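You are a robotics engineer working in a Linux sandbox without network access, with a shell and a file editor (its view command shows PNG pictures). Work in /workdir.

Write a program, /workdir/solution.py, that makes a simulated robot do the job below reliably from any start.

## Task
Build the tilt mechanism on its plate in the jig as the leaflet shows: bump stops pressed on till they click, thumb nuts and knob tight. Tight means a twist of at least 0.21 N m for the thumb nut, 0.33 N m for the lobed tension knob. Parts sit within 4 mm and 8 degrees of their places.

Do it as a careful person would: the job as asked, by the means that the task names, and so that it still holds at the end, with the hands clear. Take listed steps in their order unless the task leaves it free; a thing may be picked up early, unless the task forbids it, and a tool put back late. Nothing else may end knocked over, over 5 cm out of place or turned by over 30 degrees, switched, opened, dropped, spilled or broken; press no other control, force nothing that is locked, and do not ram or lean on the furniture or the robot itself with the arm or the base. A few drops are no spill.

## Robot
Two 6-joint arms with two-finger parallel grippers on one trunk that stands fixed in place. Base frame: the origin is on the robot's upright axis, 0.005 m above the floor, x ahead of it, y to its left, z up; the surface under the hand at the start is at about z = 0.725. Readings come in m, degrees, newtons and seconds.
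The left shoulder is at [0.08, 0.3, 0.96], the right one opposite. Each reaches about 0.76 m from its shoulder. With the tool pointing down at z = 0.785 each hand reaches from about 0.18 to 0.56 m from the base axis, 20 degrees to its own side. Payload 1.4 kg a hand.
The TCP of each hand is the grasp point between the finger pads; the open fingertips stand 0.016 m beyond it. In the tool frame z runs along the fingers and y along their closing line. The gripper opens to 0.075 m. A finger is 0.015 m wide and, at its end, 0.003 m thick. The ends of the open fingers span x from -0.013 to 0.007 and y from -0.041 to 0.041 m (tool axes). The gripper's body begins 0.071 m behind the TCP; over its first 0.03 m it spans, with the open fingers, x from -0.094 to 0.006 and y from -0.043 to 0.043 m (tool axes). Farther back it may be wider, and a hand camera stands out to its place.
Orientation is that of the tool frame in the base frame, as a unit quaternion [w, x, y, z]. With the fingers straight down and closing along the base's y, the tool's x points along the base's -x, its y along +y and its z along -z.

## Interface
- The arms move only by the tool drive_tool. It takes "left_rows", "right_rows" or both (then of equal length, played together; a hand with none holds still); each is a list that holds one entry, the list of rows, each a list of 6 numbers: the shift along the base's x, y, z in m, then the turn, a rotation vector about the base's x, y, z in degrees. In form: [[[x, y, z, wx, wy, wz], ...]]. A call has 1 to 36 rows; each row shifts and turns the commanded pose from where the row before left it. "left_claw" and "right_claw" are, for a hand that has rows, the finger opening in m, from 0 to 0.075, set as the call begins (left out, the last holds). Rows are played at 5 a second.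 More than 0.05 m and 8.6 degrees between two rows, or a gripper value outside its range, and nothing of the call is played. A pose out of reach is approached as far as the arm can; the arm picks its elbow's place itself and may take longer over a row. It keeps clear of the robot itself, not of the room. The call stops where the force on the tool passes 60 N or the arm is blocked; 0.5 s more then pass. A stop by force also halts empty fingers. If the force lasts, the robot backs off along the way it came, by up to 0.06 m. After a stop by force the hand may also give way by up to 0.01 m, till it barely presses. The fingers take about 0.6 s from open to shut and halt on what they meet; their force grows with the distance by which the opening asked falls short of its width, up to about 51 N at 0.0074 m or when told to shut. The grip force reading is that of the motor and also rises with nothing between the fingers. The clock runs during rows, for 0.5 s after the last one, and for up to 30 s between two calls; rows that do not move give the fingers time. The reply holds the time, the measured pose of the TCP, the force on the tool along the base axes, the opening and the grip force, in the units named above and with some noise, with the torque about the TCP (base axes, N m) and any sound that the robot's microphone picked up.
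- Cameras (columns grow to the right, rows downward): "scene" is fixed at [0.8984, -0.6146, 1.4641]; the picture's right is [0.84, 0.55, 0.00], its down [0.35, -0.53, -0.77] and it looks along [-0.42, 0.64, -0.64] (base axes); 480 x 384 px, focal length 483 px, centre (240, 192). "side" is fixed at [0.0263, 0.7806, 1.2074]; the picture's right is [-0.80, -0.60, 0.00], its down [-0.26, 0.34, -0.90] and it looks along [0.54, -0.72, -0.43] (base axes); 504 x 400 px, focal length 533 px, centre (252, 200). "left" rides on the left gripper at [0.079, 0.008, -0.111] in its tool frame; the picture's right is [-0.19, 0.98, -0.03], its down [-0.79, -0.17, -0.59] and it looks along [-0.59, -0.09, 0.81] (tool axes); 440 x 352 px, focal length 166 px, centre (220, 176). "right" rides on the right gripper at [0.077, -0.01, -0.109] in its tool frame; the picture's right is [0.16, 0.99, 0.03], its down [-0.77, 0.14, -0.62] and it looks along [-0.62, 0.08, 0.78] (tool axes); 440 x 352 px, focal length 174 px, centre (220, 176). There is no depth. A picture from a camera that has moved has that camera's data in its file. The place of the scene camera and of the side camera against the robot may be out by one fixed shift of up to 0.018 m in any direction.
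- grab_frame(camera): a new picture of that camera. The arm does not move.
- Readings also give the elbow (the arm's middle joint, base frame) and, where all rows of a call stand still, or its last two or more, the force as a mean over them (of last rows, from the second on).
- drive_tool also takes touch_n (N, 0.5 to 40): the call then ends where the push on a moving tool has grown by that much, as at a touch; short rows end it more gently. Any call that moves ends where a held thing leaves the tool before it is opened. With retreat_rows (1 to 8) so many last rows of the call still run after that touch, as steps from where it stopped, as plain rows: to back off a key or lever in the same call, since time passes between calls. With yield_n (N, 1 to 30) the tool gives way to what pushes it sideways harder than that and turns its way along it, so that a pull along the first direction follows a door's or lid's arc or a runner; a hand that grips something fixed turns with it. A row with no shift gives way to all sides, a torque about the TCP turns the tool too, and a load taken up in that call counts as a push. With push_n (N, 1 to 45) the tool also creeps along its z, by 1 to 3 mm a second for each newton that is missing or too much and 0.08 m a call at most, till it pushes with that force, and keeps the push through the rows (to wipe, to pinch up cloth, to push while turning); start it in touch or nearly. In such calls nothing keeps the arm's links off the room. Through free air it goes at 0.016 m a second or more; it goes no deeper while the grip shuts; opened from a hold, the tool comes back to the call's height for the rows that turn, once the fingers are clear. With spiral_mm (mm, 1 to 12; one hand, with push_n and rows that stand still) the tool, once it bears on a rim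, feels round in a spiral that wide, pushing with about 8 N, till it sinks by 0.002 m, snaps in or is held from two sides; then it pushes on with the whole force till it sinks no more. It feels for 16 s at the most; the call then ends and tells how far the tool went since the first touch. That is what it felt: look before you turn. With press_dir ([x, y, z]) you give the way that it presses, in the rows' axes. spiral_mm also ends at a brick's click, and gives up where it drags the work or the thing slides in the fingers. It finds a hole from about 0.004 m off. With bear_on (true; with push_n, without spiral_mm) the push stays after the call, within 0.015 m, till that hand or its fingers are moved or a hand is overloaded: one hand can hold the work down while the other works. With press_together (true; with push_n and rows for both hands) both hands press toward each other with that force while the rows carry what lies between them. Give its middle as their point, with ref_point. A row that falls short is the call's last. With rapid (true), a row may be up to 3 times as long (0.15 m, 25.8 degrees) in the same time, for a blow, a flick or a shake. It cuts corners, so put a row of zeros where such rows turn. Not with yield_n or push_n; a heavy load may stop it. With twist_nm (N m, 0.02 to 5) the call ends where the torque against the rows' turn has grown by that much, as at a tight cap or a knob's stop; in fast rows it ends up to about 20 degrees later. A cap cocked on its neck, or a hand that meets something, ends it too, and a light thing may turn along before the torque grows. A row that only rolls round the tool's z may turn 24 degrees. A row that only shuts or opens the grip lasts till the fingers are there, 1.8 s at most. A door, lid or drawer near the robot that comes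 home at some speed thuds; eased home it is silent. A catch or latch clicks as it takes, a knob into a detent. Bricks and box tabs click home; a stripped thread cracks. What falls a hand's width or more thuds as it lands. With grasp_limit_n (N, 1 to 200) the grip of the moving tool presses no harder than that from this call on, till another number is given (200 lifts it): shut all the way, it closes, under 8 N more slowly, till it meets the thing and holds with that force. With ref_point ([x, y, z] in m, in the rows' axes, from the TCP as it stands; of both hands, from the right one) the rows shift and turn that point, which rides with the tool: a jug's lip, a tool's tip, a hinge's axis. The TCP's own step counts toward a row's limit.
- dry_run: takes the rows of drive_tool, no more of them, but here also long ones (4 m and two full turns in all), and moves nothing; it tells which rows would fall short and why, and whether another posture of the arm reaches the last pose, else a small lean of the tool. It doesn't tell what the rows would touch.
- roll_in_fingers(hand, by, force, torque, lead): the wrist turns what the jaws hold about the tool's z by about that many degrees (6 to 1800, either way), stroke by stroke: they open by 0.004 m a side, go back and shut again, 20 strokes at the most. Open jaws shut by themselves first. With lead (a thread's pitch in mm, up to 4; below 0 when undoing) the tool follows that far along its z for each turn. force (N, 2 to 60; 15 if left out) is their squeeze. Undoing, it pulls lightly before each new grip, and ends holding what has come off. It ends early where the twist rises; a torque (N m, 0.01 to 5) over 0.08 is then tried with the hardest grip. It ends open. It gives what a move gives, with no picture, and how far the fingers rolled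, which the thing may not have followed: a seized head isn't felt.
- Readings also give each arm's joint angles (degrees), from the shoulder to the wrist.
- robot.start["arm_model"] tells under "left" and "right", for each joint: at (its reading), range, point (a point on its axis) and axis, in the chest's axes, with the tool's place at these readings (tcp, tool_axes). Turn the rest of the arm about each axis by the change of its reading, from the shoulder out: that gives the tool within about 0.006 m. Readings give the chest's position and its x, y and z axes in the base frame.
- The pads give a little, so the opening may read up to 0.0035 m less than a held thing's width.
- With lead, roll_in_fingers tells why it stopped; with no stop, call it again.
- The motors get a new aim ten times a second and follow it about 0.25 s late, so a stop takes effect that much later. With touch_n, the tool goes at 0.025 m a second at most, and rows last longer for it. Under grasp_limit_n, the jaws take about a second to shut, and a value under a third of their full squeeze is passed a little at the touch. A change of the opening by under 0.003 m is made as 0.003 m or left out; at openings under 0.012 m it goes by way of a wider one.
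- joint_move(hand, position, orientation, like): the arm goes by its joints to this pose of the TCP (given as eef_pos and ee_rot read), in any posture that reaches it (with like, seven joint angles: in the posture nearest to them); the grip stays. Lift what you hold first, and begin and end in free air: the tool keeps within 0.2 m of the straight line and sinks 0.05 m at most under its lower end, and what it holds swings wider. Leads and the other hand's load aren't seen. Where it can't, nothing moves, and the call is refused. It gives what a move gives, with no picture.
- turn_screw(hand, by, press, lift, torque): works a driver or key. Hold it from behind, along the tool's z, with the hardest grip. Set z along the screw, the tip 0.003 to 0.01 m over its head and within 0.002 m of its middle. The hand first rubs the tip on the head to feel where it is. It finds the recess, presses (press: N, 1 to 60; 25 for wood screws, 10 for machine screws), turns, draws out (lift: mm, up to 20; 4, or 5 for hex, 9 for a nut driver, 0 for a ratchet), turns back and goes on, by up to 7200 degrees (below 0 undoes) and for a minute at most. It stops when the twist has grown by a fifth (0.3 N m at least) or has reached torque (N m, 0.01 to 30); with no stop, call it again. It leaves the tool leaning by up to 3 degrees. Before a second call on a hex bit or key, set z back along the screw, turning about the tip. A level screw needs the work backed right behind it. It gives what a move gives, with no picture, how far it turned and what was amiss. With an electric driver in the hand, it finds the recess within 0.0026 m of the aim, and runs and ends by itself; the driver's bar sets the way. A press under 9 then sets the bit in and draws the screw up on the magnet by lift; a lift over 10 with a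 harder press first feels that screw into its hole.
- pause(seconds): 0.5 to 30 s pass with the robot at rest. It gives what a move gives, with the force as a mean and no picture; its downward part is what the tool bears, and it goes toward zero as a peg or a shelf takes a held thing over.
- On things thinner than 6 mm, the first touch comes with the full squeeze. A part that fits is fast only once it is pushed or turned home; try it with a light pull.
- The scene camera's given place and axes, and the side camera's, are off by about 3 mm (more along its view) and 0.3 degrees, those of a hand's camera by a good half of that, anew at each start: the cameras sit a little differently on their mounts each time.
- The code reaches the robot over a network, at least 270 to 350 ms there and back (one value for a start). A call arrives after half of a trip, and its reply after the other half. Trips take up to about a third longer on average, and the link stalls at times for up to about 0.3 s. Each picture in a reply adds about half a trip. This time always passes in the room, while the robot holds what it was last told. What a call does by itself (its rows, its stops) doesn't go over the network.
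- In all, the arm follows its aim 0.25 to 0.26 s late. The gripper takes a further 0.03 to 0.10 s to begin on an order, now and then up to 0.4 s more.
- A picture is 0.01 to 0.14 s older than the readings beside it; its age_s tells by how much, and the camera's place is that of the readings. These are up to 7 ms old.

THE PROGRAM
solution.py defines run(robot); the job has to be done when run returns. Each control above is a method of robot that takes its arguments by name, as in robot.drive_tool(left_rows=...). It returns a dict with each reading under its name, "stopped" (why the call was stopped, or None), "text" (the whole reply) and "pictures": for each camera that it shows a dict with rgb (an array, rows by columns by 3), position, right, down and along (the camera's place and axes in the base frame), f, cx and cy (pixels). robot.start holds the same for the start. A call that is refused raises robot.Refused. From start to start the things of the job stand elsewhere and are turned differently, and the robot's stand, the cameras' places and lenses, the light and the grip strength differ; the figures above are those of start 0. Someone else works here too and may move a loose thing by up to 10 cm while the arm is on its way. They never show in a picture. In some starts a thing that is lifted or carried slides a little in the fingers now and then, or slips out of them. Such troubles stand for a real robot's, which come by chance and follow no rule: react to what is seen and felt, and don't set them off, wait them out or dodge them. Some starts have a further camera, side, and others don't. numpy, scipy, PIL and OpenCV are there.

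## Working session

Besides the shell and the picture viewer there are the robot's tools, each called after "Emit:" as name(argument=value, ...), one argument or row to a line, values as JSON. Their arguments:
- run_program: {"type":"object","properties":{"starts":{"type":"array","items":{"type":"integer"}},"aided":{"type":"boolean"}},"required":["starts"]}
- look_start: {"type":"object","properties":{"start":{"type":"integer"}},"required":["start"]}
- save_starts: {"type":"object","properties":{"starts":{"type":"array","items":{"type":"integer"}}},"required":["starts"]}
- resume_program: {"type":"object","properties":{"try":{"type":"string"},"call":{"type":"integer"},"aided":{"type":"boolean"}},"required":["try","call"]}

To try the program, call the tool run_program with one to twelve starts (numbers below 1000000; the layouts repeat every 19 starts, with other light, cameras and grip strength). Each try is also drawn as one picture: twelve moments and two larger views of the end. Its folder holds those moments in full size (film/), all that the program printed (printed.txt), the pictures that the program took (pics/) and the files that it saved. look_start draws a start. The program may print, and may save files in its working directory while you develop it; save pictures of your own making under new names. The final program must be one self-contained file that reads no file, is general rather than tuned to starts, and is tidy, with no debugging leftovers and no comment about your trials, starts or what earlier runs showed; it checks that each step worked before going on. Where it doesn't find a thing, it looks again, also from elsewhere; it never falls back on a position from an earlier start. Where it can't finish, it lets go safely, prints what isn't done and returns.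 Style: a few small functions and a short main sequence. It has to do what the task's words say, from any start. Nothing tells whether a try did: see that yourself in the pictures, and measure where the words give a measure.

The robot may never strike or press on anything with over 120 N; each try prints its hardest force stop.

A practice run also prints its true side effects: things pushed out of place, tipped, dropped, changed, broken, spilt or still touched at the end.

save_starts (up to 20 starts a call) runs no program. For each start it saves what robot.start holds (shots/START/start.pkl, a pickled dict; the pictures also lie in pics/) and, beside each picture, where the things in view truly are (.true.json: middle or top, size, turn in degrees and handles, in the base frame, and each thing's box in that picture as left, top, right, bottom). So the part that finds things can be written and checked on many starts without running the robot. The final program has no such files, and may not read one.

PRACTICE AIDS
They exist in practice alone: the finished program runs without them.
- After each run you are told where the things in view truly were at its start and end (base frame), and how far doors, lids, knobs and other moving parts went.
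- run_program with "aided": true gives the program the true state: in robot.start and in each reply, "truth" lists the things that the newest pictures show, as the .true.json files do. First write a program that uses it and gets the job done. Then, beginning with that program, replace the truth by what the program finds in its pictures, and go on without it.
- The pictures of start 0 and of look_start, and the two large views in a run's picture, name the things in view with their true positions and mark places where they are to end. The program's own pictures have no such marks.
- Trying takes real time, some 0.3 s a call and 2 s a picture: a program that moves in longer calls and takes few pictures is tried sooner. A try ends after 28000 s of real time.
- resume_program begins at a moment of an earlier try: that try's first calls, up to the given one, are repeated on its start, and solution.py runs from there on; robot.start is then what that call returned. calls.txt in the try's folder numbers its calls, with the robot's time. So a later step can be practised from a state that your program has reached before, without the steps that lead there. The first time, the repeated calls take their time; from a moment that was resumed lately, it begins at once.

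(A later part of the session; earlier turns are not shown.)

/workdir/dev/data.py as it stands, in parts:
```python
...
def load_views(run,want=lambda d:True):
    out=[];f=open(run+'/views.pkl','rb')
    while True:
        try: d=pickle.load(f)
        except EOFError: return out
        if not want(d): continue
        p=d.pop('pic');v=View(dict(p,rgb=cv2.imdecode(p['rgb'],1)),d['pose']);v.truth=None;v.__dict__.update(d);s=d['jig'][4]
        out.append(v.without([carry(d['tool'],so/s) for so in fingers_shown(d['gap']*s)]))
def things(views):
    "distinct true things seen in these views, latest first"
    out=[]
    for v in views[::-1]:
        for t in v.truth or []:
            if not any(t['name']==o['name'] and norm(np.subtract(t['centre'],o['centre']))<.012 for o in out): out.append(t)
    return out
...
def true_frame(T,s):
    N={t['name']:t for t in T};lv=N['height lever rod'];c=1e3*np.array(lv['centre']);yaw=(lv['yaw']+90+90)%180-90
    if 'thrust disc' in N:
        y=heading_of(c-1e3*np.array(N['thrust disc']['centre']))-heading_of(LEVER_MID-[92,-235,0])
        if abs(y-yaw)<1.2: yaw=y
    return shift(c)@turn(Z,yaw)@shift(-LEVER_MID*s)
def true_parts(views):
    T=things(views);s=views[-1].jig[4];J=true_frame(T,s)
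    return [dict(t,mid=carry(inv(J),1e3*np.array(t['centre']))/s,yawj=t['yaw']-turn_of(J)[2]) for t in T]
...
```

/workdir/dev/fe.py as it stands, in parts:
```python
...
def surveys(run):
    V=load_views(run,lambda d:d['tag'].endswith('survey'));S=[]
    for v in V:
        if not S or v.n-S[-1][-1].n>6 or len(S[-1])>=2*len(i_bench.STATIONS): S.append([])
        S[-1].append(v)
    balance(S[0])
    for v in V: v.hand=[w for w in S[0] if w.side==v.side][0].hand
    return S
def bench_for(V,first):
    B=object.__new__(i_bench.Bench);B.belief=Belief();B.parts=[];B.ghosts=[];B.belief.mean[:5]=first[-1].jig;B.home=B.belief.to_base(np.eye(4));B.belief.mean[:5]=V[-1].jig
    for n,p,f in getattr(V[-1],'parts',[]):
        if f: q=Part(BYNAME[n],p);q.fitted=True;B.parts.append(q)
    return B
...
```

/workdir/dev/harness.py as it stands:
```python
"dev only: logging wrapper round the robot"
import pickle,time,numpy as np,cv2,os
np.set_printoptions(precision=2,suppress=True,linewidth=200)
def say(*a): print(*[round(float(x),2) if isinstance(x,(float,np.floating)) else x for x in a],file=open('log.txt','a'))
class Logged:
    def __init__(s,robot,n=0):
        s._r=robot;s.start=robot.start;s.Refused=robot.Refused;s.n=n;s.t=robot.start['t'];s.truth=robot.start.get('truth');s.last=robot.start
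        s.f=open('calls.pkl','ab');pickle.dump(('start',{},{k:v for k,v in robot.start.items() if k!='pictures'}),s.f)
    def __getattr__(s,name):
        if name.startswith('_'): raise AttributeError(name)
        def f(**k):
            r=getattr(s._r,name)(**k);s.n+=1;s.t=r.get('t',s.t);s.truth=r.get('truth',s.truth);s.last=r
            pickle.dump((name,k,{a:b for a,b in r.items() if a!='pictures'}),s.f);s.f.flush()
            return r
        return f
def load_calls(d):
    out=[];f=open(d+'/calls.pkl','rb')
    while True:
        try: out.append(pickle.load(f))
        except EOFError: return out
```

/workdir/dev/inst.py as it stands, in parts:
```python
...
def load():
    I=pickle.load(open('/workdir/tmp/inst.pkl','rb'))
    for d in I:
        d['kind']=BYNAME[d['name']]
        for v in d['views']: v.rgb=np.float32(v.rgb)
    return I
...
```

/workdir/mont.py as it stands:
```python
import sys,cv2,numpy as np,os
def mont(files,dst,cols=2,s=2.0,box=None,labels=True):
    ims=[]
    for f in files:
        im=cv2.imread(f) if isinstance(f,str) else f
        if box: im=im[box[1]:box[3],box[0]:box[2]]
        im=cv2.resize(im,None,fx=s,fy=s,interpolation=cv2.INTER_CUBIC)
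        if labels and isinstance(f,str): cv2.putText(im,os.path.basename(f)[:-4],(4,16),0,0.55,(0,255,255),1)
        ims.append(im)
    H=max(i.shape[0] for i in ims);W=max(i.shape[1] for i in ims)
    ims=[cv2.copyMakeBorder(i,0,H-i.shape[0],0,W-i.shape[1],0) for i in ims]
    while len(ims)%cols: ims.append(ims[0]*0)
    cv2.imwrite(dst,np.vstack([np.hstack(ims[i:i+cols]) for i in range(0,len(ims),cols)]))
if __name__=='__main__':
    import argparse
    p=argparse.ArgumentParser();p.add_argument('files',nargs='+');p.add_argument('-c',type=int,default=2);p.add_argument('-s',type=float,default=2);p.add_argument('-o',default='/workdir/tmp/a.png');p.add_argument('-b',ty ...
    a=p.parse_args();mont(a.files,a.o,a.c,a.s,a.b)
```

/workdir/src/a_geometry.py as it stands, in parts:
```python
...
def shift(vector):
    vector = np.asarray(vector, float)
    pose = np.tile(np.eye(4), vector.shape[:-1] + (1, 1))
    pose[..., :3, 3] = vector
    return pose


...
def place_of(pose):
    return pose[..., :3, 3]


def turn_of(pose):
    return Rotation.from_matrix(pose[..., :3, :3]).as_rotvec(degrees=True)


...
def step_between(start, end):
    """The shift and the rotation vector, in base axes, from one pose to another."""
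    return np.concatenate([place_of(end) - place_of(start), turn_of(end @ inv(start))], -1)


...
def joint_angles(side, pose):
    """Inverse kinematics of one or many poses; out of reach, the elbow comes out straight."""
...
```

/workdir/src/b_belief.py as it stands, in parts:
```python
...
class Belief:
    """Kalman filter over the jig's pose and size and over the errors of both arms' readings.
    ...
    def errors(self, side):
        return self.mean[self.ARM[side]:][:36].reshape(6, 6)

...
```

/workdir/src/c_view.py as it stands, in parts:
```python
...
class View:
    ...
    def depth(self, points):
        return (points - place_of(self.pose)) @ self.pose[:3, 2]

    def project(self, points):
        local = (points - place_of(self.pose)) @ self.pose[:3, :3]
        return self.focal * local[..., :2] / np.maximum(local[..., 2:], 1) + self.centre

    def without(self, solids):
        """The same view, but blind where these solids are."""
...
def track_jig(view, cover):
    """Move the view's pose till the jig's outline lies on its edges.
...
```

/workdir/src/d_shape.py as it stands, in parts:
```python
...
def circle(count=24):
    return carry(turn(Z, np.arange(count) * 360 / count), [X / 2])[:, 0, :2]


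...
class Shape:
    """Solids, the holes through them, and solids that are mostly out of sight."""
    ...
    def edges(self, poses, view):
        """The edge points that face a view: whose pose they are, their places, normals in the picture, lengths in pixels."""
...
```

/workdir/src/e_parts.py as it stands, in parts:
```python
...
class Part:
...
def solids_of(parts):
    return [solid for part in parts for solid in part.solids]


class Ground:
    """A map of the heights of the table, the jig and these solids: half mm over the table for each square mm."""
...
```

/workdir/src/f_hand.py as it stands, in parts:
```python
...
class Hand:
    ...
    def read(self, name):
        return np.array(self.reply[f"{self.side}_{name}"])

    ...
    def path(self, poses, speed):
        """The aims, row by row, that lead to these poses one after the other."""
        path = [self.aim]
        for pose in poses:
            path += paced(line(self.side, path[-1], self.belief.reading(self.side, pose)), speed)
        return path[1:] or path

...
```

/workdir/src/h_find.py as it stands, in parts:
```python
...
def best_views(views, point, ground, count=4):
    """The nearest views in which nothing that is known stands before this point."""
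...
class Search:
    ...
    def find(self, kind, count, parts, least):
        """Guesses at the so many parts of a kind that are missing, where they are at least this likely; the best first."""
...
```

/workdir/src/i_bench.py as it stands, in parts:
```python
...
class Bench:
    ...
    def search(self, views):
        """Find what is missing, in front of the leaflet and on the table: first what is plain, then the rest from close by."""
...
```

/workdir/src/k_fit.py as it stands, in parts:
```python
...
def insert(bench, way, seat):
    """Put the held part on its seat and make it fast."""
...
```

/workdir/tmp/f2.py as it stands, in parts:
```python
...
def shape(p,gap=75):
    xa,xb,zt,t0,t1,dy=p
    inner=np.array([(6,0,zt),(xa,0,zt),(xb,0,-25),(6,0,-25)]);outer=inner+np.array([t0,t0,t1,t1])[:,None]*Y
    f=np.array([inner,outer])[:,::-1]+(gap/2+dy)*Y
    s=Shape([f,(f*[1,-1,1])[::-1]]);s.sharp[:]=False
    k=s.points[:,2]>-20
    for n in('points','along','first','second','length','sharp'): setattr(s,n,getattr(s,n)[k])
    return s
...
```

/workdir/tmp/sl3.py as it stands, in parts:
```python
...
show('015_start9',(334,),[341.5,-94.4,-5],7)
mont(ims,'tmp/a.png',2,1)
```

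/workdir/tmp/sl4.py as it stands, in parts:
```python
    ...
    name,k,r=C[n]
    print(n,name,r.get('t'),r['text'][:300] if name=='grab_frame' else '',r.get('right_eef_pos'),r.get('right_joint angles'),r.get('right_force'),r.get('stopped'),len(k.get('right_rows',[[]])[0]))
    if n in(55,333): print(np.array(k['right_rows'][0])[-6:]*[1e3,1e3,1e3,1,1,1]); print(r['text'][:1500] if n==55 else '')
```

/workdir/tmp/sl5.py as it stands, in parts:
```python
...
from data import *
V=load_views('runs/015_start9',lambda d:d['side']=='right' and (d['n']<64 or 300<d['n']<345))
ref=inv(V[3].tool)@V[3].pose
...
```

```bash
cd /workdir && cat > tmp/bs.py <<'E'
import sys;sys.path.insert(0,'/workdir/dev')
from exp import *
import data,fe
for a in sys.argv[1:]:
    run,tag=a.split(':')
    B,n,_=pickle.load(open(f'runs/{run}/ck_{tag}.pkl','rb'))
    V=data.load_views('runs/'+run,lambda d:n-60<d['n']<=n and d['tag'].endswith('survey'))
    try: J=data.true_frame(data.things(V),B.belief.size);t=np.r_[place_of(J),turn_of(J)[2]]
    except Exception as e: t=e
    print(a,'jig',B.belief.mean[:5],'true',t)
    if os.environ.get('E'):
      for s in('left','right'): print(np.c_[B.belief.errors(s),np.sqrt(np.diag(B.belief.cover))[Belief.ARM[s]:][:36].reshape(6,6)])
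E
E=1 python3 tmp/bs.py 015_start9:survey 015_start9:pulled;  python3 tmp/bs.py 015_start{1,2,5,12,13,33,34,35,36}:{survey,pulled}
```

```text
015_start9:survey jig [520.09 -56.36 751.91   2.12   0.93] true [524.31 -35.31 745.88   4.4 ]
[[-1.61  1.53 -0.23  0.19 -1.29 -0.06  2.87  2.22  2.67  0.11  0.2   0.29]
 [-1.48  0.47 -0.48 -1.57  2.37 -2.17  0.49  0.56  0.48  0.44  0.1   0.16]
 [ 0.    0.04  0.    0.35  0.03  0.    0.    0.03  0.06  0.11  0.4   0.  ]
 [ 0.    0.93 -1.5  -0.22  0.   -0.24  0.    1.35  1.48  0.84  0.    0.84]
 [-0.54 -1.25 -0.67 -0.03 -0.21 -0.01  0.03  0.09  0.14  0.06  0.08  0.11]
 [-0.    0.   -0.   -0.    0.    0.    0.12  0.1   0.1   0.08  0.1   0.1 ]]
[[ 1.83 -1.4  -0.84 -0.22 -1.39 -0.09  2.86  2.22  2.64  0.08  0.14  0.29]
 [-2.14 -0.74  0.59  4.16  0.11 -3.71  0.48  0.49  0.41  0.34  0.08  0.12]
 [ 0.    0.13  0.01  0.54  0.    0.    0.    0.02  0.06  0.1   0.4   0.  ]
 [ 0.    0.46 -1.14  0.53  0.    0.64  0.    1.12  1.4   0.81  0.    0.81]
 [ 0.41 -0.29  3.12 -0.13  0.12  0.07  0.04  0.09  0.16  0.05  0.06  0.09]
 [ 0.28  0.05  0.04  0.01 -0.05 -0.01  0.06  0.08  0.09  0.08  0.09  0.08]]
015_start9:pulled jig [403.55   1.86 747.7   -5.33   0.93] true [404.6   19.08 745.86  -2.87]
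[[-1.48  2.34  0.96  0.16 -1.4  -0.08  2.82  2.14  2.18  0.05  0.09  0.29]
 [-1.69  1.42 -0.68 -1.96  2.39 -2.17  0.45  0.26  0.2   0.1   0.05  0.08]
 [ 0.    0.02  0.01  0.48  0.13  0.    0.    0.02  0.04  0.04  0.3   0.  ]
 [ 0.    1.34 -0.76  0.89  0.    0.21  0.    0.54  0.62  0.62  0.    0.63]
 [-0.32 -1.17 -0.66  0.02 -0.23 -0.05  0.02  0.05  0.08  0.03  0.04  0.06]
 [ 0.03  0.02  0.05  0.03 -0.   -0.    0.05  0.05  0.07  0.06  0.06  0.07]]
[[ 1.67 -2.17 -1.66 -0.18 -1.47 -0.09  2.82  2.14  2.17  0.04  0.06  0.29]
 [-2.31 -0.28  0.89  3.73  0.17 -3.79  0.45  0.22  0.21  0.12  0.04  0.06]
 [ 0.    0.12  0.    0.57 -0.18  0.    0.    0.01  0.04  0.06  0.36  0.  ]
 [ 0.    0.51  0.11  0.41  0.    0.75  0.    0.47  0.59  0.74  0.    0.74]
 [ 0.23 -0.59  2.99 -0.16  0.1   0.14  0.02  0.06  0.09  0.02  0.04  0.04]
 [-0.   -0.    0.   -0.    0.    0.    0.12  0.1   0.1   0.08  0.1   0.1 ]]
015_start1:survey jig [534.45  16.8  744.29   3.94   0.94] true [534.98  17.5  740.71   3.66]
015_start1:pulled jig [401.75  -0.15 742.77   3.85   0.94] true [401.79   0.05 740.68   3.45]
015_start2:survey jig [506.9   84.45 752.05   6.91   1.  ] true [505.29  70.53 749.56   5.06]
015_start2:pulled jig [388.82  -5.82 751.66  14.66   1.  ] true [385.2  -16.81 749.58  12.54]
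015_start5:survey jig [491.82  46.11 744.27   1.98   1.  ] true [498.66  48.65 740.49   2.38]
015_start5:pulled jig [394.99  -2.78 743.41  -2.15   1.  ] true [403.69  -0.39 740.49  -1.83]
015_start12:survey jig [529.36  34.9  742.84   4.84   0.93] true [526.7   46.76 736.83   6.2 ]
015_start12:pulled jig [396.6   -1.43 739.98  11.85   0.93] true [396.26   7.86 736.86  13.28]
015_start13:survey jig [541.51 -94.95 741.95   0.48   0.97] true [535.81 -90.26 737.14   1.15]
015_start13:pulled jig [395.68  -0.55 738.92  -5.26   0.97] true [386.66   2.65 737.09  -4.4 ]
015_start33:survey jig [497.47 -11.74 739.08   8.36   0.96] true [496.08 -25.59 735.2    6.38]
015_start33:pulled jig [401.29   0.61 736.51   7.04   0.97] true [400.07 -10.37 735.17   5.04]
015_start34:survey jig [521.86  15.91 734.32   3.81   0.97] true [518.37  28.84 731.18   5.26]
015_start34:pulled jig [398.64  -1.85 730.98  -9.87   0.97] true [397.68   8.73 731.17  -8.53]
015_start35:survey jig [ 512.95 -100.85  739.95    0.08    0.94] true [509.56 -99.67 737.64  -0.02]
015_start35:pulled jig [401.34  -4.07 740.     3.43   0.94] true [398.57  -3.89 737.63   3.42]
015_start36:survey jig [515.31 -74.5  746.97  -1.28   0.96] true [503.29 -88.96 741.19  -2.99]
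015_start36:pulled jig [403.29   1.13 742.25  -6.98   0.97] true [394.7  -10.31 741.17  -8.53]
```

```bash
cd /workdir && cat > tmp/sl6.py <<'E'
import sys;sys.path.insert(0,'/workdir/dev')
from data import *
C=load_calls('runs/015_start9');r=C[55][2]
w,x,y,z=r['right_ee_rot'];P=shift(1e3*np.array(r['right_eef_pos']));P[:3,:3]=Rotation.from_quat([x,y,z,w]).as_matrix()
print(joint_angles('right',P),r['right_joint angles'])
v=load_views('runs/015_start9',lambda d:d['n']==56)[0]
p0=v.pose;ims=[]
for dy in (0,10,20):
    v.pose=shift([0,dy,0])@p0
    print(track_jig(v,np.diag([10,10,10,2,2,2])**2)[1],step_between(p0,v.pose))
    im=np.uint8(v.rgb[...,::-1]).copy();im=cv2.resize(im,None,fx=1.5,fy=1.5,interpolation=cv2.INTER_CUBIC)
    p=shift([204.9,-65.7,-5])@ON_SIDE@shift(-SLEEVE.middle)
    for pts,col in ((SLEEVE.shape.edges(p[None],v)[1],(0,255,255)),(JIG_OUTLINE[0],(255,0,255)),(Shape(FIXTURES[2:]).edges(np.eye(4)[None],v)[1],(0,255,0))):
        for q in (v.project(pts[v.depth(pts)>10])+.5)*1.5-.5: cv2.circle(im,tuple((q*8).clip(-9000,9000).round().astype(int)),4,col,-1,cv2.LINE_AA,3)
    ims.append(im[::-1,::-1].copy())
mont(ims[:2],'tmp/a.png',2,1)
E
python3 tmp/sl6.py
```

```text
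[18.56 65.96 47.42 21.57 -0.3   4.51] [18.6, 66.3, 0.0, 46.9, 21.8, 89.6, 4.5]
105 [-8.01  3.85  2.06  0.24 -0.6   0.42]
110 [-8.02  3.87  2.07  0.24 -0.6   0.41]
113 [-8.03  3.88  2.08  0.24 -0.6   0.41]
```

View /workdir/tmp/a.png

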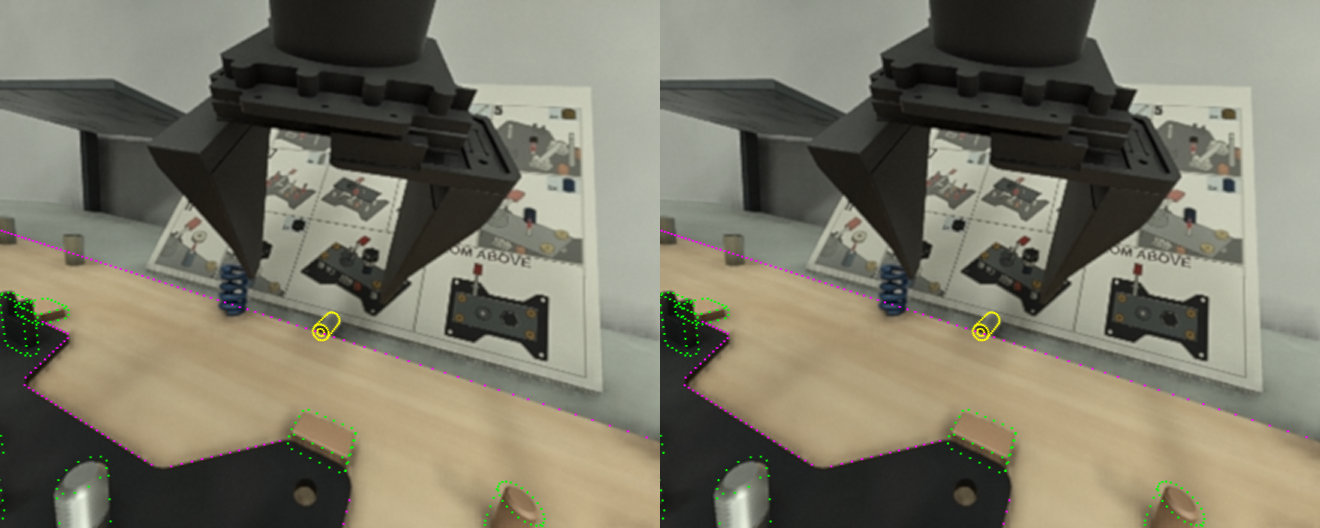

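```bash
cd /workdir && cat > tmp/rt.py <<'E'
import sys;sys.path.insert(0,'/workdir/dev')
from data import *
from multiprocessing import Pool
def one(run):
    C=load_calls(run);out=[];V=load_views(run,lambda d:d['tag'].split('/')[-1] in('confirms','find_under','survey'))
    for v in V:
        w=v.without(solids_of([Part(BYNAME[n],p) for n,p,f in v.parts if f]))
        a0=track_jig(copy(w),np.diag([.3,.3,.3,.1,.1,.1])**2)[1]
        W,a=track_jig(w,np.diag([7,7,7,.7,.7,.7])**2);d=step_between(v.pose,w.pose)
        if norm(d[:3])>3.5 and a>1.2*a0+5:
            r=C[v.n-1][2];J=np.array(r[v.side+'_joint angles'])[[0,1,3,4,5,6]]
            out.append(f"{run[9:]} {v.n} {v.side[0]} {v.tag.split('/')[-1]} {v.agree} {a0}->{a} {d.round(1)} J{J.round()} F{np.round(r[v.side+'_force'])}")
    return out[:14]+[f'{run} {len(out)} of {len(V)}']
for o in Pool(2).imap(one,[r for r in sorted(glob.glob('runs/015_*')) if not r.endswith('start1')]): print('\n'.join(o))
E
python3 tmp/rt.py | sed -E 's/ +/ /g' | cut -c1-200
```

```text
runs/015_start12 0 of 81
start13 11 l survey 19 12->25 [-4.7 11.3 5.4 -1.2 0.6 -0. ] J[-10. 34. 88. 45. 90. -90.] F[ 3. 1. -0.]
runs/015_start13 1 of 264
start2 895 r find_under 79 77->108 [ 2.2 -2.4 -2.5 0.1 0.5 -0.4] J[ 19. 70. 35. 76. 82. 101.] F[11. 3. -0.]
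runs/015_start2 1 of 79
runs/015_start33 0 of 65
runs/015_start34 0 of 68
start35 107 l survey 13 11->28 [-1.1 8.1 1.3 -0.9 0.4 0.1] J[ -8. 31. 90. 44. 92. -93.] F[-0. -1. -0.]
runs/015_start35 1 of 138
runs/015_start36 0 of 71
runs/015_start5 0 of 82
start9 11 l survey 23 22->35 [-0.7 -5.8 2.5 1.1 0.1 0.2] J[ -8. 34. 86. 47. 94. -96.] F[ 4. -0. -0.]
start9 56 r confirms 69 68->109 [-8.1 3.9 2.1 0.2 -0.6 0.4] J[19. 66. 47. 22. 90. 4.] F[11. 3. -0.]
start9 118 r confirms 70 57->112 [-8.3 4.1 2.2 0.2 -0.6 0.3] J[18. 66. 48. 21. 90. 4.] F[-14. -5. 2.]
start9 717 r find_under 20 0->23 [-4.2 0.5 -2.9 0. 0.2 0.1] J[ 7. 60. 60. 66. 135. 107.] F[11. 2. -1.]
runs/015_start9 4 of 294
```

```bash
cd /workdir && cat > tmp/rt2.py <<'E'
import sys;sys.path.insert(0,'/workdir/dev')
from data import *
for run in sorted(glob.glob('runs/015_*'))+sorted(glob.glob('runs/013_*')):
    if run.endswith('start1'): continue
    C=load_calls(run)
    def J(d):
        n=d['n']-1
        while C[n][0]=='grab_frame': n-=1
        return np.array(C[n][2][d['side']+'_joint angles'])[[0,1,3,4,5,6]],C[n][2][d['side']+'_force']
    V=load_views(run,lambda d:J(d)[0][1]>62);seen=set()
    for v in V:
        j,F=J(vars(v));key=tuple((j/12).round())
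        if key in seen: continue
        seen.add(key)
        w=v.without(solids_of([Part(BYNAME[n],p) for n,p,f in v.parts if f]))
        W,a=track_jig(w,np.diag([7,7,7,.7,.7,.7])**2);d=step_between(v.pose,w.pose)
        print(f"{run[5:]} {v.n} {v.side[0]} {v.tag.split('/')[-1]} {v.agree}->{a} {v.miss[:3].round(1)} {d[:3].round(1)} J{j.round()} F{np.round(F)}")
E
python3 tmp/rt2.py | sed -E 's/ +/ /g' | cut -c1-200
```

```text
015_start12 173 r take 135->132 [-0.2 0.3 -0.6] [ 0.1 -0. 0. ] J[ 57. 64. 69. 46. 124. -81.] F[ 3. 8. -5.]
015_start12 404 l feel_hold 116->118 [ 0. -1.1 -0.7] [-0.6 -0.5 -0.9] J[34. 62. 58. 61. 91. 46.] F[ 2. -2. -10.]
015_start12 421 r find_under 78->56 [-1.6 1. 0.3] [ 1.9 -2.7 9. ] J[ 71. 71. 32. 74. 87. -92.] F[ 4. 11. -1.]
015_start12 545 l feel_hold 174->176 [0.3 0.6 0.7] [-0. -0. 0.] J[ 37. 64. 45. 72. 87. 103.] F[ 2. -2. -1.]
015_start12 591 l find_under 0->0 [0. 0. 0.] [0. 0. 0.] J[-4. 68. 46. 31. 90. -3.] F[-0. -0. -0.]
015_start12 593 l take 0->0 [0. 0. 0.] [0. 0. 0.] J[-4. 71. 48. 26. 90. -3.] F[-3. -1. -0.]
015_start12 674 l find_under 130->124 [0. 0.2 0.2] [-0.1 0. -0.2] J[ 53. 72. 34. 74. 87. 113.] F[ 7. -9. -2.]
015_start12 1073 l take 102->103 [-0.1 0.3 -0.1] [-0.1 0. 0.2] J[ 26. 63. 58. 60. 91. -94.] F[ 7. -4. -2.]
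015_start12 1119 r find_under 0->0 [0. 0. 0.] [0. 0. 0.] J[13. 72. 48. 6. 96. 12.] F[-8. -2. 2.]
015_start13 139 r take 55->54 [-0.5 -0.7 -0.2] [-1.4 -0.1 0.3] J[38. 65. 61. 13. 94. 5.] F[-2. -2. -0.]
015_start13 357 r find_under 87->85 [0.3 0.9 0.5] [ 3.1 0.1 -1.6] J[ 65. 68. 42. 68. 98. -104.] F[ 1. 4. -0.]
015_start13 359 r take 58->68 [0.3 0.4 0.3] [ 3.4 -0.7 -2.5] J[ 65. 70. 43. 64. 98. -104.] F[ 4. 11. -1.]
015_start13 362 r feel_hold 60->71 [ 0.5 -0.4 0.2] [ 3.2 -0.7 -2.4] J[ 65. 71. 42. 64. 98. -104.] F[2. 2. 1.]
015_start13 468 l find_under 61->62 [ 0.3 0.6 -0.1] [ 0. 0. -0.] J[30. 63. 50. 40. 90. 5.] F[ 5. -3. -0.]
015_start13 474 l feel_hold 46->51 [-0. -0.1 -0. ] [ 0. -0. 0.] J[30. 66. 53. 34. 90. 5.] F[ 2. -1. -1.]
015_start13 495 l feel_hold 149->148 [-0.4 -0.4 -0.3] [ 0.2 -0. -0.1] J[ 52. 62. 46. 73. 92. -94.] F[ 1. -1. -1.]
015_start13 552 r find_under 0->0 [0. 0. 0.] [0. 0. 0.] J[14. 73. 49. 3. 85. -1.] F[-6. -1. -0.]
015_start13 681 l find_under 126->130 [-0.6 0.5 -0.3] [ 0. 0.8 -0. ] J[ 58. 73. 32. 76. 85. 106.] F[ 0. -1. 0.]
015_start2 100 r feel_hold 134->131 [-0.9 1.5 -1.5] [-0. 0.3 0. ] J[ 59. 63. 66. 54. 123. -92.] F[-0. -3. -0.]
015_start2 681 r take 84->84 [-0.7 -0.1 0.8] [-0.1 0. 0.2] J[ 4. 62. 58. 64. 90. -95.] F[-0. -0. 0.]
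015_start2 771 r find_under 45->44 [ 0.9 0.5 -1.5] [ 0.4 -0.7 -0.1] J[-16. 66. 45. 72. 90. 66.] F[ 7. -2. -0.]
015_start2 778 r feel_hold 31->30 [ 0. 0. -0.] [-0. 0.1 -0.1] J[-16. 69. 48. 66. 90. 66.] F[ 3. -2. 0.]
015_start2 895 r find_under 79->108 [ 3.9 -0. -3.1] [ 2.2 -2.4 -2.5] J[ 19. 70. 35. 76. 82. 101.] F[11. 3. -0.]
015_start2 897 r take 91->91 [-0.3 -2.2 -1.2] [ 0.2 -0.5 -0. ] J[ 19. 70. 44. 68. 82. 101.] F[-11. -3. 1.]
015_start2 942 r take 39->37 [-0.4 -1.1 0.1] [ 0. -0.1 0.1] J[ 5. 64. 54. 38. 82. -14.] F[-1. -0. -0.]
015_start33 201 r find_under 129->132 [ 0.6 -1.9 -0.8] [-0.1 0.4 -0. ] J[ 22. 71. 36. 73. 76. 100.] F[-0. -0. -0.]
015_start33 233 l feel_hold 163->179 [-0. -0.6 -0.8] [ 1.7 -0. 1. ] J[ 41. 64. 42. 69. 86. 101.] F[-1. 2. -2.]
015_start33 245 l insert 196->211 [-0.1 0. -0.7] [0.9 0.1 0.6] J[ 42. 66. 43. 67. 86. 101.] F[-5. 4. -1.]
015_start33 410 r find_under 107->104 [ 0.2 -0.8 0.4] [ 0.7 -0.5 -1. ] J[ 25. 64. 48. 69. 93. -100.] F[-11. -5. -1.]
015_start33 412 r take 115->117 [ 0.3 -0.6 -0.5] [ 0.5 -0.3 -0.9] J[ 26. 67. 51. 64. 93. -100.] F[-2. -1. -1.]
015_start34 78 r find_under 50->57 [-3.4 -1.6 0.2] [ 2.5 -2.8 2.5] J[ 43. 68. 48. 49. 39. -72.] F[-4. -2. 0.]
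015_start34 177 l find_under 49->48 [-1.7 -0.6 0.7] [-0.2 0.2 0.6] J[11. 64. 49. 68. 89. 99.] F[-8. 2. -1.]
015_start34 179 l take 36->35 [-0.7 -0.2 0.5] [-0.5 -0. 0.8] J[11. 66. 52. 63. 89. 99.] F[ 2. -0. 0.]
015_start34 201 l find_under 68->63 [-0.7 -0.5 0.4] [-0.3 -0.1 0.6] J[ 17. 67. 43. 70. 93. -99.] F[11. -4. -2.]
015_start34 203 l take 65->68 [-0.3 0.5 0.2] [-0.2 3.4 0.4] J[ 17. 68. 47. 65. 93. -100.] F[-9. 2. 0.]
015_start34 210 l feel_hold 153->158 [ 0.4 0.3 -0.1] [ 0. 0.3 -0.2] J[ 51. 64. 44. 73. 92. -95.] F[-8. 9. -1.]
015_start34 544 l drag_jig 142->148 [-1.5 0.4 0.1] [-0.4 0.2 -0.1] J[20. 62. 57. 63. 74. 90.] F[-8. -0. -1.]
015_start34 546 l drag_jig 141->141 [-1.1 0.5 0.2] [-0.2 0.3 0. ] J[18. 67. 49. 67. 74. 90.] F[-4. -2. -2.]
015_start34 548 l drag_jig 142->139 [ 0.2 0.3 -0.1] [-0.2 0.3 0. ] J[18. 66. 51. 65. 74. 90.] F[ 3. -6. -0.]
015_start34 556 l slide_jig 124->133 [ 2.6 3.3 -0.4] [-1.7 -0.3 -0.9] J[19. 67. 40. 76. 75. 89.] F[ 0. -1. 0.]
015_start35 62 r confirms 77->77 [-0.7 -0.6 0.7] [ 0.2 -0.3 -0.4] J[17. 65. 52. 22. 89. 2.] F[-4. -2. 2.]
015_start35 176 l find_under 174->171 [ 0.1 -0.9 -1.6] [-0.2 -0.3 -0.2] J[20. 68. 51. 76. 65. 58.] F[ 7. -1. -0.]
015_start35 196 r take 85->81 [ 0.5 -0.4 -0. ] [-0.2 -2. 0.4] J[ 58. 65. 64. 19. 132. 51.] F[ 4. 7. -1.]
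015_start35 199 r feel_hold 67->65 [ 0.5 -0.4 0.1] [-0.8 3.2 0.7] J[ 58. 66. 63. 19. 132. 51.] F[1. 2. 0.]
015_start35 229 l find_under 32->24 [ 0.3 -1. -0. ] [0.1 0.5 0.3] J[ 5. 76. 27. 51. 100. 22.] F[-6. 0. 0.]
015_start35 290 r find_under 46->42 [-0.4 0.1 -0.3] [0. 0. 0.] J[17. 73. 47. 13. 90. 3.] F[-8. -2. 1.]
015_start35 292 r find_under 33->35 [0.6 0. 0.3] [-0. -0. -0.] J[18. 76. 38. 18. 95. 10.] F[-1. -1. 0.]
015_start35 386 r find_under 92->86 [-0.5 -1. 0.8] [ 0.5 -0.3 -0.9] J[ 30. 71. 37. 70. 100. -104.] F[5. 3. 1.]
015_start35 388 r take 84->84 [-0.8 -0.4 0.4] [-0.2 -0.2 -0.1] J[ 30. 72. 42. 63. 100. -104.] F[-4. -2. 0.]
015_start35 393 r feel_hold 112->104 [-0.3 0.1 -0.1] [ 0.2 -0.4 -1. ] J[ 30. 72. 42. 62. 100. -104.] F[0. 1. 1.]
015_start35 586 r find_under 84->80 [ 0.2 -2.1 -0.2] [ 1.3 -0.7 -2. ] J[ 24. 64. 44. 70. 93. -98.] F[7. 2. 0.]
015_start35 588 r take 53->55 [ 0.3 0.6 -0. ] [ 1.3 -1. -3.1] J[ 24. 67. 48. 65. 93. -98.] F[-4. -3. 0.]
015_start36 134 l take 15->14 [-1.4 0.9 0.2] [-1.7 3.5 0.6] J[ 9. 65. 60. 17. 107. 23.] F[-1. -0. -0.]
015_start36 247 l find_under 117->125 [-0.4 -0.6 -1.1] [ 1. -0. -0.2] J[ 28. 68. 39. 70. 82. 104.] F[-2. 1. 0.]
015_start36 249 l take 111->115 [-1.2 -1.4 -0.2] [-0.3 -0.2 0. ] J[ 28. 70. 43. 64. 82. 104.] F[-9. 4. 0.]
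015_start36 274 l take 73->75 [-0.4 -1.5 0.4] [-0.3 -0.3 -0.3] J[32. 63. 56. 31. 89. 1.] F[-5. 2. 1.]
015_start36 277 l feel_hold 72->73 [-0. 0.1 -0. ] [-0.1 -0.1 -0.2] J[32. 64. 57. 30. 89. 1.] F[1. 0. 1.]
015_start36 298 l feel_hold 160->158 [-0. 0.6 -0.9] [ 0. 0.4 -0.2] J[ 54. 63. 43. 71. 93. -100.] F[-7. 9. -1.]
015_start36 343 l find_under 52->56 [-0.4 -1.5 0.6] [-0.6 -0.5 1.1] J[ 15. 64. 45. 69. 94. -100.] F[-1. -0. 1.]
015_start36 345 l take 54->60 [ 0.2 -0.3 0.5] [-0.6 -0.8 1.6] J[ 15. 66. 49. 62. 94. -101.] F[-11. 3. 0.]
015_start36 547 r take 68->70 [ 0.3 -0.4 -0.5] [ 2.2 -0.4 -1.4] J[ -6. 62. 57. 66. 87. -28.] F[-1. -1. 1.]
015_start36 550 r feel_hold 85->83 [ 0.7 0.9 -0.4] [ 1.7 -0.2 -1.1] J[ -5. 63. 57. 65. 87. -28.] F[ 1. -0. 1.]
015_start5 211 r find_under 156->150 [-1.2 0.6 -0.1] [0.2 0.3 0.7] J[57. 63. 49. 65. 90. 95.] F[ 5. 8. -0.]
015_start5 431 r find_under 102->105 [-5.3 0.4 -1.3] [ 0.4 0. -0.2] J[ 19. 68. 39. 68. 83. 106.] F[2. 1. 0.]
015_start5 433 r take 83->81 [ 1.3 0. -0.5] [ 1. -0.4 -0.3] J[ 19. 70. 42. 62. 83. 105.] F[-1. -0. 0.]
015_start5 1037 r find_under 0->0 [0. 0. 0.] [0. 0. 0.] J[ 8. 65. 60. -1. 89. 3.] F[2. 1. 0.]
015_start5 1039 r take 0->0 [0. 0. 0.] [0. 0. 0.] J[ 8. 70. 58. -4. 89. 3.] F[-1. -0. -1.]
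015_start9 56 r confirms 69->109 [-6.9 4.5 -5.7] [-8.1 3.9 2.1] J[19. 66. 47. 22. 90. 4.] F[11. 3. -0.]
015_start9 118 r confirms 70->112 [-5.8 2.7 -3.6] [-8.3 4.1 2.2] J[18. 66. 48. 21. 90. 4.] F[-14. -5. 2.]
015_start9 349 l feel_hold 129->129 [-0.3 -0.2 0.1] [-0.1 -0.3 -0.2] J[38. 69. 39. 70. 94. 34.] F[ 9. -7. -1.]
015_start9 405 l feel_hold 123->119 [1.1 0.3 0.3] [ 0.5 -0.3 0.5] J[34. 68. 41. 74. 91. 28.] F[ 1. -1. 1.]
015_start9 416 l insert 131->130 [ 0.3 -0.5 0.1] [ 0.5 -0.2 0.4] J[34. 66. 43. 74. 92. 29.] F[ 0. -1. -0.]
015_start9 512 l find_under 57->56 [-0.3 -0.5 1.4] [0.4 0.5 0.4] J[ 6. 65. 45. 71. 84. 96.] F[ 0. 0. -0.]
015_start9 514 l take 34->35 [-0.6 0.4 0.3] [ 0.3 0.1 -0.2] J[ 5. 67. 48. 66. 84. 96.] F[-3. 1. 0.]
015_start9 544 l feel_hold 174->186 [0.6 0.2 0.6] [2.4 0. 1.2] J[40. 64. 40. 77. 91. 99.] F[-8. 9. -1.]
015_start9 556 l insert 198->212 [-0.6 -0.7 0.5] [1.5 0.1 0.8] J[39. 67. 40. 76. 91. 99.] F[ 1. -1. -1.]
015_start9 626 r confirms 0->0 [0. 0. 0.] [0. 0. 0.] J[19. 65. 49. 20. 90. 5.] F[12. 3. -1.]
015_start9 636 l take 34->33 [-0. -0.5 0. ] [ 0.4 0.4 -0.4] J[-5. 64. 54. 64. 88. 97.] F[-5. 0. -0.]
015_start9 715 r find_under 43->46 [-1.1 -0.5 -0.2] [-0.2 0.5 -0.1] J[-22. 64. 59. 64. 60. 74.] F[ 3. -2. -1.]
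013_start0 112 r find_under 103->106 [-0.2 -1.6 -0.4] [0. 0.1 0.5] J[ 37. 78. 25. 82. 51. -97.] F[-1. -1. -0.]
013_start10 224 l feel_hold 170->173 [-0.3 0.3 1.5] [0.2 0.1 0.3] J[37. 63. 51. 62. 93. 49.] F[-8. 6. 1.]
013_start10 230 l feel_hold 150->148 [0.2 0.5 0.4] [0.1 0.1 0.2] J[38. 63. 57. 55. 94. 49.] F[11. -8. -1.]
013_start10 267 l feel_hold 149->144 [ 0.2 -0.2 0.5] [ 0.2 -0. 0.1] J[33. 64. 51. 66. 87. 38.] F[ 5. -3. -0.]
013_start10 274 l feel_hold 134->141 [0.4 0.3 0.5] [ 0.2 -0.1 0.1] J[34. 63. 57. 60. 88. 39.] F[ 8. -5. 1.]
013_start18 112 l find_under 44->40 [-3.5 -4.4 -2.2] [ 0.2 17.5 -0. ] J[ 2. 68. 43. 61. 72. 96.] F[-13. -0. 0.]
013_start18 256 l feel_hold 112->111 [ 0.5 -0.5 -0.8] [-0.1 -0.5 -0.2] J[44. 64. 48. 62. 93. 35.] F[ 2. -1. -1.]
013_start18 509 l feel_hold 206->200 [0.4 0.3 0.1] [0.5 0.1 0.4] J[46. 62. 41. 73. 92. 90.] F[ 1. -1. 0.]
013_start18 521 l feel_hold 157->153 [ 0.6 -0.2 0.5] [ 0.5 -0.1 0.3] J[46. 65. 48. 63. 91. 90.] F[-7. 7. -0.]
013_start18 526 l insert 187->190 [-0.4 -0.4 0. ] [0. 0. 0.] J[46. 63. 43. 70. 91. 89.] F[-8. 7. 0.]
013_start18 557 l find_under 34->35 [-0.8 -3.2 -0.8] [-0.3 -0. -0.1] J[ 6. 67. 44. 68. 136. 89.] F[12. -3. -2.]
013_start21 99 l find_under 121->113 [-0.1 -1.5 -1.7] [-1.1 0.4 -1. ] J[ 51. 63. 55. 75. 108. -50.] F[-2. 2. 0.]
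013_start21 116 l find_under 126->131 [-0.3 -0.3 -0.9] [-0.6 0.1 -0.5] J[ 52. 66. 51. 79. 111. -48.] F[-0. 1. 1.]
013_start21 118 l take 86->83 [-0.1 0.4 -0.4] [-0.6 0.7 -0.5] J[ 52. 69. 53. 74. 111. -48.] F[-2. 0. 0.]
013_start21 133 l find_under 124->126 [-0.5 -0.4 -0.8] [-0.4 0.1 -0.4] J[ 52. 65. 53. 78. 111. -48.] F[-1. -1. -1.]
013_start21 135 l take 85->81 [-0. 0.2 -0.4] [-0.6 0.4 -0.5] J[ 52. 68. 54. 74. 111. -48.] F[-1. 2. -0.]
013_start21 267 l take 84->82 [-0.2 0.4 0.1] [ 0.3 -0. 0.5] J[ 34. 63. 51. 42. 86. -14.] F[ 4. -2. -0.]
013_start21 270 l feel_hold 68->74 [-0.2 0.2 0.1] [0.2 0.1 0.4] J[ 34. 64. 51. 42. 86. -14.] F[ 1. 0. -0.]
013_start21 540 r feel_hold 37->37 [-0.4 -0.2 0.3] [-0.3 -0.1 0.5] J[ -6. 62. 59. 62. 90. 100.] F[ 2. -0. 0.]
013_start25 75 l find_under 81->81 [ 0.7 -0.9 -0.2] [-0.3 -0.1 -0.6] J[ 27. 65. 53. 84. 94. -15.] F[-2. 1. -1.]
013_start25 77 l take 87->80 [-0. 0.4 -0.3] [-0.8 0.4 -1.8] J[ 27. 68. 56. 78. 94. -14.] F[-6. 3. 1.]
013_start25 129 l find_under 31->33 [-0.6 0.3 -0.1] [ 2.1 -3.6 -1.8] J[ 2. 65. 47. 35. 101. 16.] F[-14. 1. 0.]
013_start25 131 l take 27->24 [ 0. -0.8 -0.3] [ 6. -7.6 -3.1] J[ 2. 67. 51. 29. 101. 15.] F[-1. 1. -0.]
013_start25 151 l take 25->23 [-0.2 -0.2 0. ] [-0.1 0. -0.1] J[ 2. 65. 54. 28. 100. 15.] F[-6. 0. 0.]
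013_start25 295 l feel_hold 138->150 [ 0.7 -0.2 0. ] [ 1.6 -0.3 0.9] J[41. 64. 42. 72. 86. 92.] F[ 4. -2. 0.]
013_start25 307 l feel_hold 127->129 [-0.4 -0. 0.3] [ 0.1 -0. 0.1] J[42. 66. 47. 64. 86. 92.] F[-5. 3. -0.]
013_start25 312 l insert 135->156 [-0.2 -0.2 -0.2] [ 1. -0.3 0.6] J[42. 64. 43. 71. 86. 92.] F[-2. 1. 0.]
013_start25 536 r feel_hold 127->132 [-0.1 -1.5 0.6] [ 0. -0.3 -0. ] J[48. 69. 31. 78. 87. 31.] F[1. 2. 1.]
013_start27 190 l find_under 109->107 [-0.4 -1.4 -0.6] [ 0.5 -0.1 -0.7] J[ 30. 63. 49. 63. 101. -106.] F[-4. 1. -2.]
013_start27 204 l feel_hold 119->118 [-0.4 -0.5 -0.3] [ 0.1 -0.1 0. ] J[ 58. 64. 53. 59. 102. -92.] F[-7. 10. 1.]
013_start27 212 l find_under 51->48 [-1.2 -0.6 0.1] [-0.4 0.7 0.2] J[19. 64. 44. 49. 91. 3.] F[-4. 1. -0.]
013_start27 214 l take 37->39 [-0.4 0.2 -0.1] [ 0. -0. 0.] J[18. 67. 47. 43. 91. 3.] F[ 0. -0. -1.]
013_start27 412 l take 55->60 [-0. -0.2 -0.3] [-0.9 -0.8 -1.5] J[ 69. 62. 56. 58. 89. -31.] F[ 2. -1. -0.]
013_start3 202 r take 107->109 [-0.2 0.1 -0.2] [0.1 0.2 0.3] J[58. 63. 56. 58. 90. 97.] F[-1. -1. -1.]
013_start3 210 r feel_hold 160->161 [0.2 0.7 0.1] [0.2 0.2 0.2] J[35. 62. 54. 62. 91. 24.] F[1. 1. 0.]
013_start3 217 r feel_hold 134->138 [ 0.3 -0.4 0.2] [0.1 0.1 0.2] J[35. 64. 56. 58. 91. 24.] F[-4. -4. -1.]
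013_start3 367 l find_under 137->136 [-1. -0.8 -0.5] [ 0.9 0.8 -1.5] J[ 34. 64. 47. 67. 93. -91.] F[-7. 4. 0.]
013_start3 369 l take 131->127 [-0.4 0.1 -0.8] [ 0.6 0.5 -1.2] J[ 34. 66. 52. 61. 93. -91.] F[-1. 2. -0.]
013_start3 374 l feel_hold 135->133 [-0.4 -0.4 -0.6] [ 0.4 0.4 -1. ] J[ 34. 66. 52. 60. 93. -91.] F[ 3. -2. 0.]
013_start3 421 l feel_hold 86->99 [-0.1 0.1 0.5] [ 0.7 -0.2 -0.4] J[ 55. 62. 58. 58. 89. -86.] F[ 2. -2. 1.]
013_start3 438 l feel_hold 156->161 [-0.2 0.6 0.5] [ 0.2 0.3 -0.1] J[ 51. 67. 35. 75. 92. -96.] F[-3. 3. -1.]
013_start3 573 l find_under 86->89 [-0.5 -1.3 0.6] [ 2.6 -0.4 -0.9] J[ 64. 70. 37. 71. 88. -96.] F[-4. 6. -0.]
013_start30 181 r find_under 115->118 [-0.2 1.7 0.2] [-0.2 0.8 0.3] J[ 27. 66. 42. 69. 97. -106.] F[-1. -1. 0.]
013_start30 183 r take 88->89 [ 0.3 -0.5 -0.2] [ 0.2 0.1 -0.3] J[ 27. 68. 47. 62. 97. -106.] F[-3. -1. 0.]
013_start30 216 l feel_hold 122->110 [ 0.3 -0.2 -0.2] [ 0.2 -0. 0. ] J[ 40. 64. 54. 58. 86. 110.] F[-1. 1. 0.]
013_start4 533 l feel_hold 136->137 [-0.2 -0.2 -0.3] [-0.5 -0.1 -0.4] J[32. 62. 52. 66. 91. 21.] F[-1. 2. -1.]
013_start4 554 l feel_hold 129->128 [ 0.3 -0.3 -0.8] [-0.1 0.5 -0.5] J[32. 63. 53. 64. 91. 21.] F[-0. -1. -2.]
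013_start7 145 l find_under 57->55 [ 0.8 -0. 0.2] [0. 0.1 0.1] J[ 9. 62. 61. 19. 86. -0.] F[ 4. -1. 1.]
013_start7 147 l take 51->50 [ 0.5 0.4 -0. ] [ 0. -0. 0.1] J[ 9. 66. 62. 14. 85. -0.] F[-8. 2. 1.]
013_start7 150 l feel_hold 48->55 [-0.4 0.3 -0.1] [0. 0. 0.] J[ 9. 66. 63. 13. 85. -0.] F[ 2. -0. 0.]
013_start7 256 l feel_hold 128->131 [-0.8 -0.4 -0.1] [-0.3 -0.1 -0.2] J[36. 66. 50. 66. 89. 74.] F[ 1. -2. 0.]
013_start7 266 l feel_hold 118->117 [-0.5 0.1 0.2] [-0.2 0.1 -0.2] J[37. 67. 52. 62. 90. 75.] F[-4. 3. 2.]
013_start7 290 r feel_hold 31->34 [ 1.4 -0.6 0.2] [0. 0. 0.] J[-26. 65. 69. 62. 60. 61.] F[ 4. -3. -1.]
013_start7 345 r feel_hold 64->69 [-0.3 0. 0.1] [-0.3 1.3 -0.5] J[38. 62. 59. 54. 93. 46.] F[3. 2. 2.]
013_start7 361 l feel_hold 94->97 [-0.2 -0.2 -0.7] [-0.1 0.2 -0.8] J[58. 65. 51. 51. 89. 7.] F[ 1. -2. 0.]
```

```bash
cd /workdir && ls runs/*/fe_*.pkl | tr '\n' ' '
```

```text
runs/013_start0/fe_206.pkl runs/013_start0/fe_54.pkl runs/013_start10/fe_213.pkl runs/013_start10/fe_54.pkl runs/013_start18/fe_246.pkl runs/013_start18/fe_54.pkl runs/013_start21/fe_262.pkl runs/013_start21/fe_54.pkl runs/013_start25/fe_262.pkl runs/013_start25/fe_54.pkl runs/013_start27/fe_167.pkl runs/013_start27/fe_54.pkl runs/013_start3/fe_198.pkl runs/013_start3/fe_54.pkl runs/013_start30/fe_179.pkl runs/013_start30/fe_54.pkl runs/013_start4/fe_210.pkl runs/013_start4/fe_54.pkl runs/013_start7/fe_245.pkl runs/013_start7/fe_54.pkl 
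```

```bash
cd /workdir && cat > tmp/mk.py <<'E'
import sys;sys.path.insert(0,'/workdir/dev')
from fe import *
def one(run):
    S=surveys(run);out=[]
    pulled=[V for V in S if V[-1].jig[0]<440 and len(V)>20][:1]
    for V in S[:1]+pulled:
        B=bench_for(V,S[0]);T=true_parts(V);B.confirms=lambda p:False;keep={}
        g=B.guesses
        def guesses(search,kind,least): keep['s']=search;return g(search,kind,least)
        B.guesses=guesses;B.search(V);search=keep['s']
        for kind in (SLEEVE,BUSH,SMALL_SPRING,KNOB):
            others=[p for p in B.parts if p.kind is not kind];ground=Ground(solids_of(others))
            tr=[x for x in T if x['name']==kind.name]
            for p in search.find(kind,4,others,0.2)[:COUNT[kind]+(5 if kind is not KNOB else 0)]:
                m=[x for x in tr if norm(p.middle-x['mid'])<9]
                lab='+' if m else '-' if len(tr)==COUNT[kind] else '?'
                out.append(dict(run=run,kind=kind.name,pose=p.pose,score=p.score,lab=lab,tilt=m[0]['tilt'] if m else None,ns=[v.n for v in best_views(V,p.middle,ground)],others=[(q.kind.name,q.pose) for q in others]))
    return out
R=sorted(glob.glob('runs/013_*')+glob.glob('runs/015_*'))
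pickle.dump(sum(Pool(2).map(one,R,1),[]),open('tmp/cands.pkl','wb'))
E
time python3 tmp/mk.py
```

```text
multiprocessing.pool.RemoteTraceback: 
"""
Traceback (most recent call last):
  File "/workdir/tmp/mk.py", line 7, in one
    B=bench_for(V,S[0]);T=true_parts(V);B.confirms=lambda p:False;keep={}
                          ~~~~~~~~~~^^^
  File "/workdir/dev/data.py", line 32, in true_parts
    T=things(views);s=views[-1].jig[4];J=true_frame(T,s)
                                         ~~~~~~~~~~^^^^^
  File "/workdir/dev/data.py", line 26, in true_frame
    N={t['name']:t for t in T};lv=N['height lever rod'];c=1e3*np.array(lv['centre']);yaw=(lv['yaw']+90+90)%180-90
                                  ~^^^^^^^^^^^^^^^^^^^^
KeyError: 'height lever rod'
"""

The above exception was the direct cause of the following exception:

Traceback (most recent call last):
  File "/workdir/tmp/mk.py", line 20, in <module>
    pickle.dump(sum(Pool(2).map(one,R,1),[]),open('tmp/cands.pkl','wb'))
                    ~~~~~~~~~~~^^^^^^^^^
KeyError: 'height lever rod'

real	7m57.182s
user	14m55.636s
sys	0m7.102s
```

```bash
cd /workdir && rm -rf tmp/src_015 && cp -r src old/src_015 && python3 - <<'E'
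s=open('tmp/mk.py').read()
s=s.replace("B=bench_for(V,S[0]);T=true_parts(V);B.confirms","try: T=true_parts(V)\n        except KeyError: print(run,V[-1].n,'no truth');T=[]\n        B=bench_for(V,S[0]);B.confirms")
open('tmp/mk.py','w').write(s)
E
nohup python3 tmp/mk.py > tmp/mk.log 2>&1 &
sleep 3; cd /workdir; dev/lg 015_start2 1035 1060
```

```text
1035 2712 look 184 [-0.17 1.05 0.1 0.02 -0.01 0.11]
1035 2712 < move_part True
1035 2712 FITTED Seat(tension knob [0 -32 86]) seen 0.78 [-0.8 1 -0.1 0.4 0.3 14.6]
1035 2712 > return_jig 
1035 2712 > slide_jig ((488.90 84.45 6.91))
1036 2719 r cross 26r [-221.7 -381.1 190.6] err [-0.3 0.2 -0.1 -0.5 -0.1 0.2] F [5 -1 1] gap 66.4 
1037 2724 l glide 20r [-12 30.7 106] err [-12.4 -1.7 -3 2.8 2.4 -1.7] F [1 0 -1] gap 61.6 
1038 2724 look 153 [-0.02 -0.99 0.29 0 -0.1 -0.02]
1039 2727 l glide 12r [-12.2 30.1 56.8] err [-12.6 -2.3 -2.1 1.6 1.2 -1.3] F [-3 2 -1] gap 61.6 
1040 2730 l glide 7r [-13.2 31.1 58.4] err [-13.5 -1.3 -0.5 1.4 1.2 -1.5] F [1 -1 -1] gap 61.6 
1041 2732 l glide 7r [-12.3 31.4 60.3] err [-12.7 -1 1.3 1.2 1 -1.5] F [5 -4 -1] gap 61.6 
1042 2734 l go 4r [-9 26.8 59.3] err [-9.4 -5.6 0.3 0.2 0 -1.6] F [-1 0 -0] gap 36.3 
1042 2734 > drag_jig Way(left c0.0 w38 at[0 32 59] lean-4 hd48) [488.9 84.4 750.9] t0.0 8
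1043 2737 l go 15r [31.7 46.5 59.5] err [-22.3 -15 0.5 0 2.1 -0.2] F [-5 -1 0] gap 36.3 
1044 2737 look 111 [3.09 1.75 0.93 -0.41 -0.09 -1.78]
1045 2742 l go 15r [33.7 56.3 60.2] err [-29.9 -19.9 1.2 -0.9 2.9 -3.8] F [-8 -3 0] gap 36.3 
1046 2742 look 118 [1.31 1.3 0.76 -0.32 -0.18 0.07]
1047 2746 l go 14r [33 53.8 59.9] err [-32.9 -24.5 0.9 -1.6 3.7 -5.8] F [-8 -2 1] gap 36.3 
1048 2746 look 121 [0.63 0.96 0.38 -0.33 -0.28 0.51]
1049 2748 l go 5r [-10.3 22.6 60] err [-10.7 -9.8 1 -0.2 0.7 -3.3] F [7 -1 2] gap 36.3 
1049 2748 > let_go left 54
1050 2750 l go 3r [-11.5 20.3 60.1] err [-1.2 -2.3 1.1 0.7 -0.7 -0.5] F [7 0 1] gap 36.3 
1051 2752 l go 3r [-20.7 20.4 59.7] err [-10.3 -2.4 0.8 2.4 0.6 -1.4] F [5 -2 0] gap 62.4 
1052 2754 l land 9r [-24.3 23.1 82.2] err [-14 0.5 -2.7 3.3 1.2 -1.3] F [5 -2 1] gap 62.4 
1053 2756 l go 1r [-24.5 23.8 96.6] err [-14.2 1.2 -3.4 3.3 1.7 -1.2] F [2 -1 0] gap 75.3 
1054 2756 look 159 [3.29 4.36 -0.24 0.08 -0.18 0.65]
1054 2756 > clear_hands 
1055 2761 l cross 16r [-221.6 357.8 185.4] err [-23.3 -2.3 -5.3 5.8 2.8 -1.2] F [-1 -2 -1] gap 75.3 
```

```bash
cd /workdir; dev/lg 015_start2 880 1035 | grep -E "^[0-9]+ [0-9]+ l " | tail -42 | cut -c1-200
```

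```text
(no output)
```

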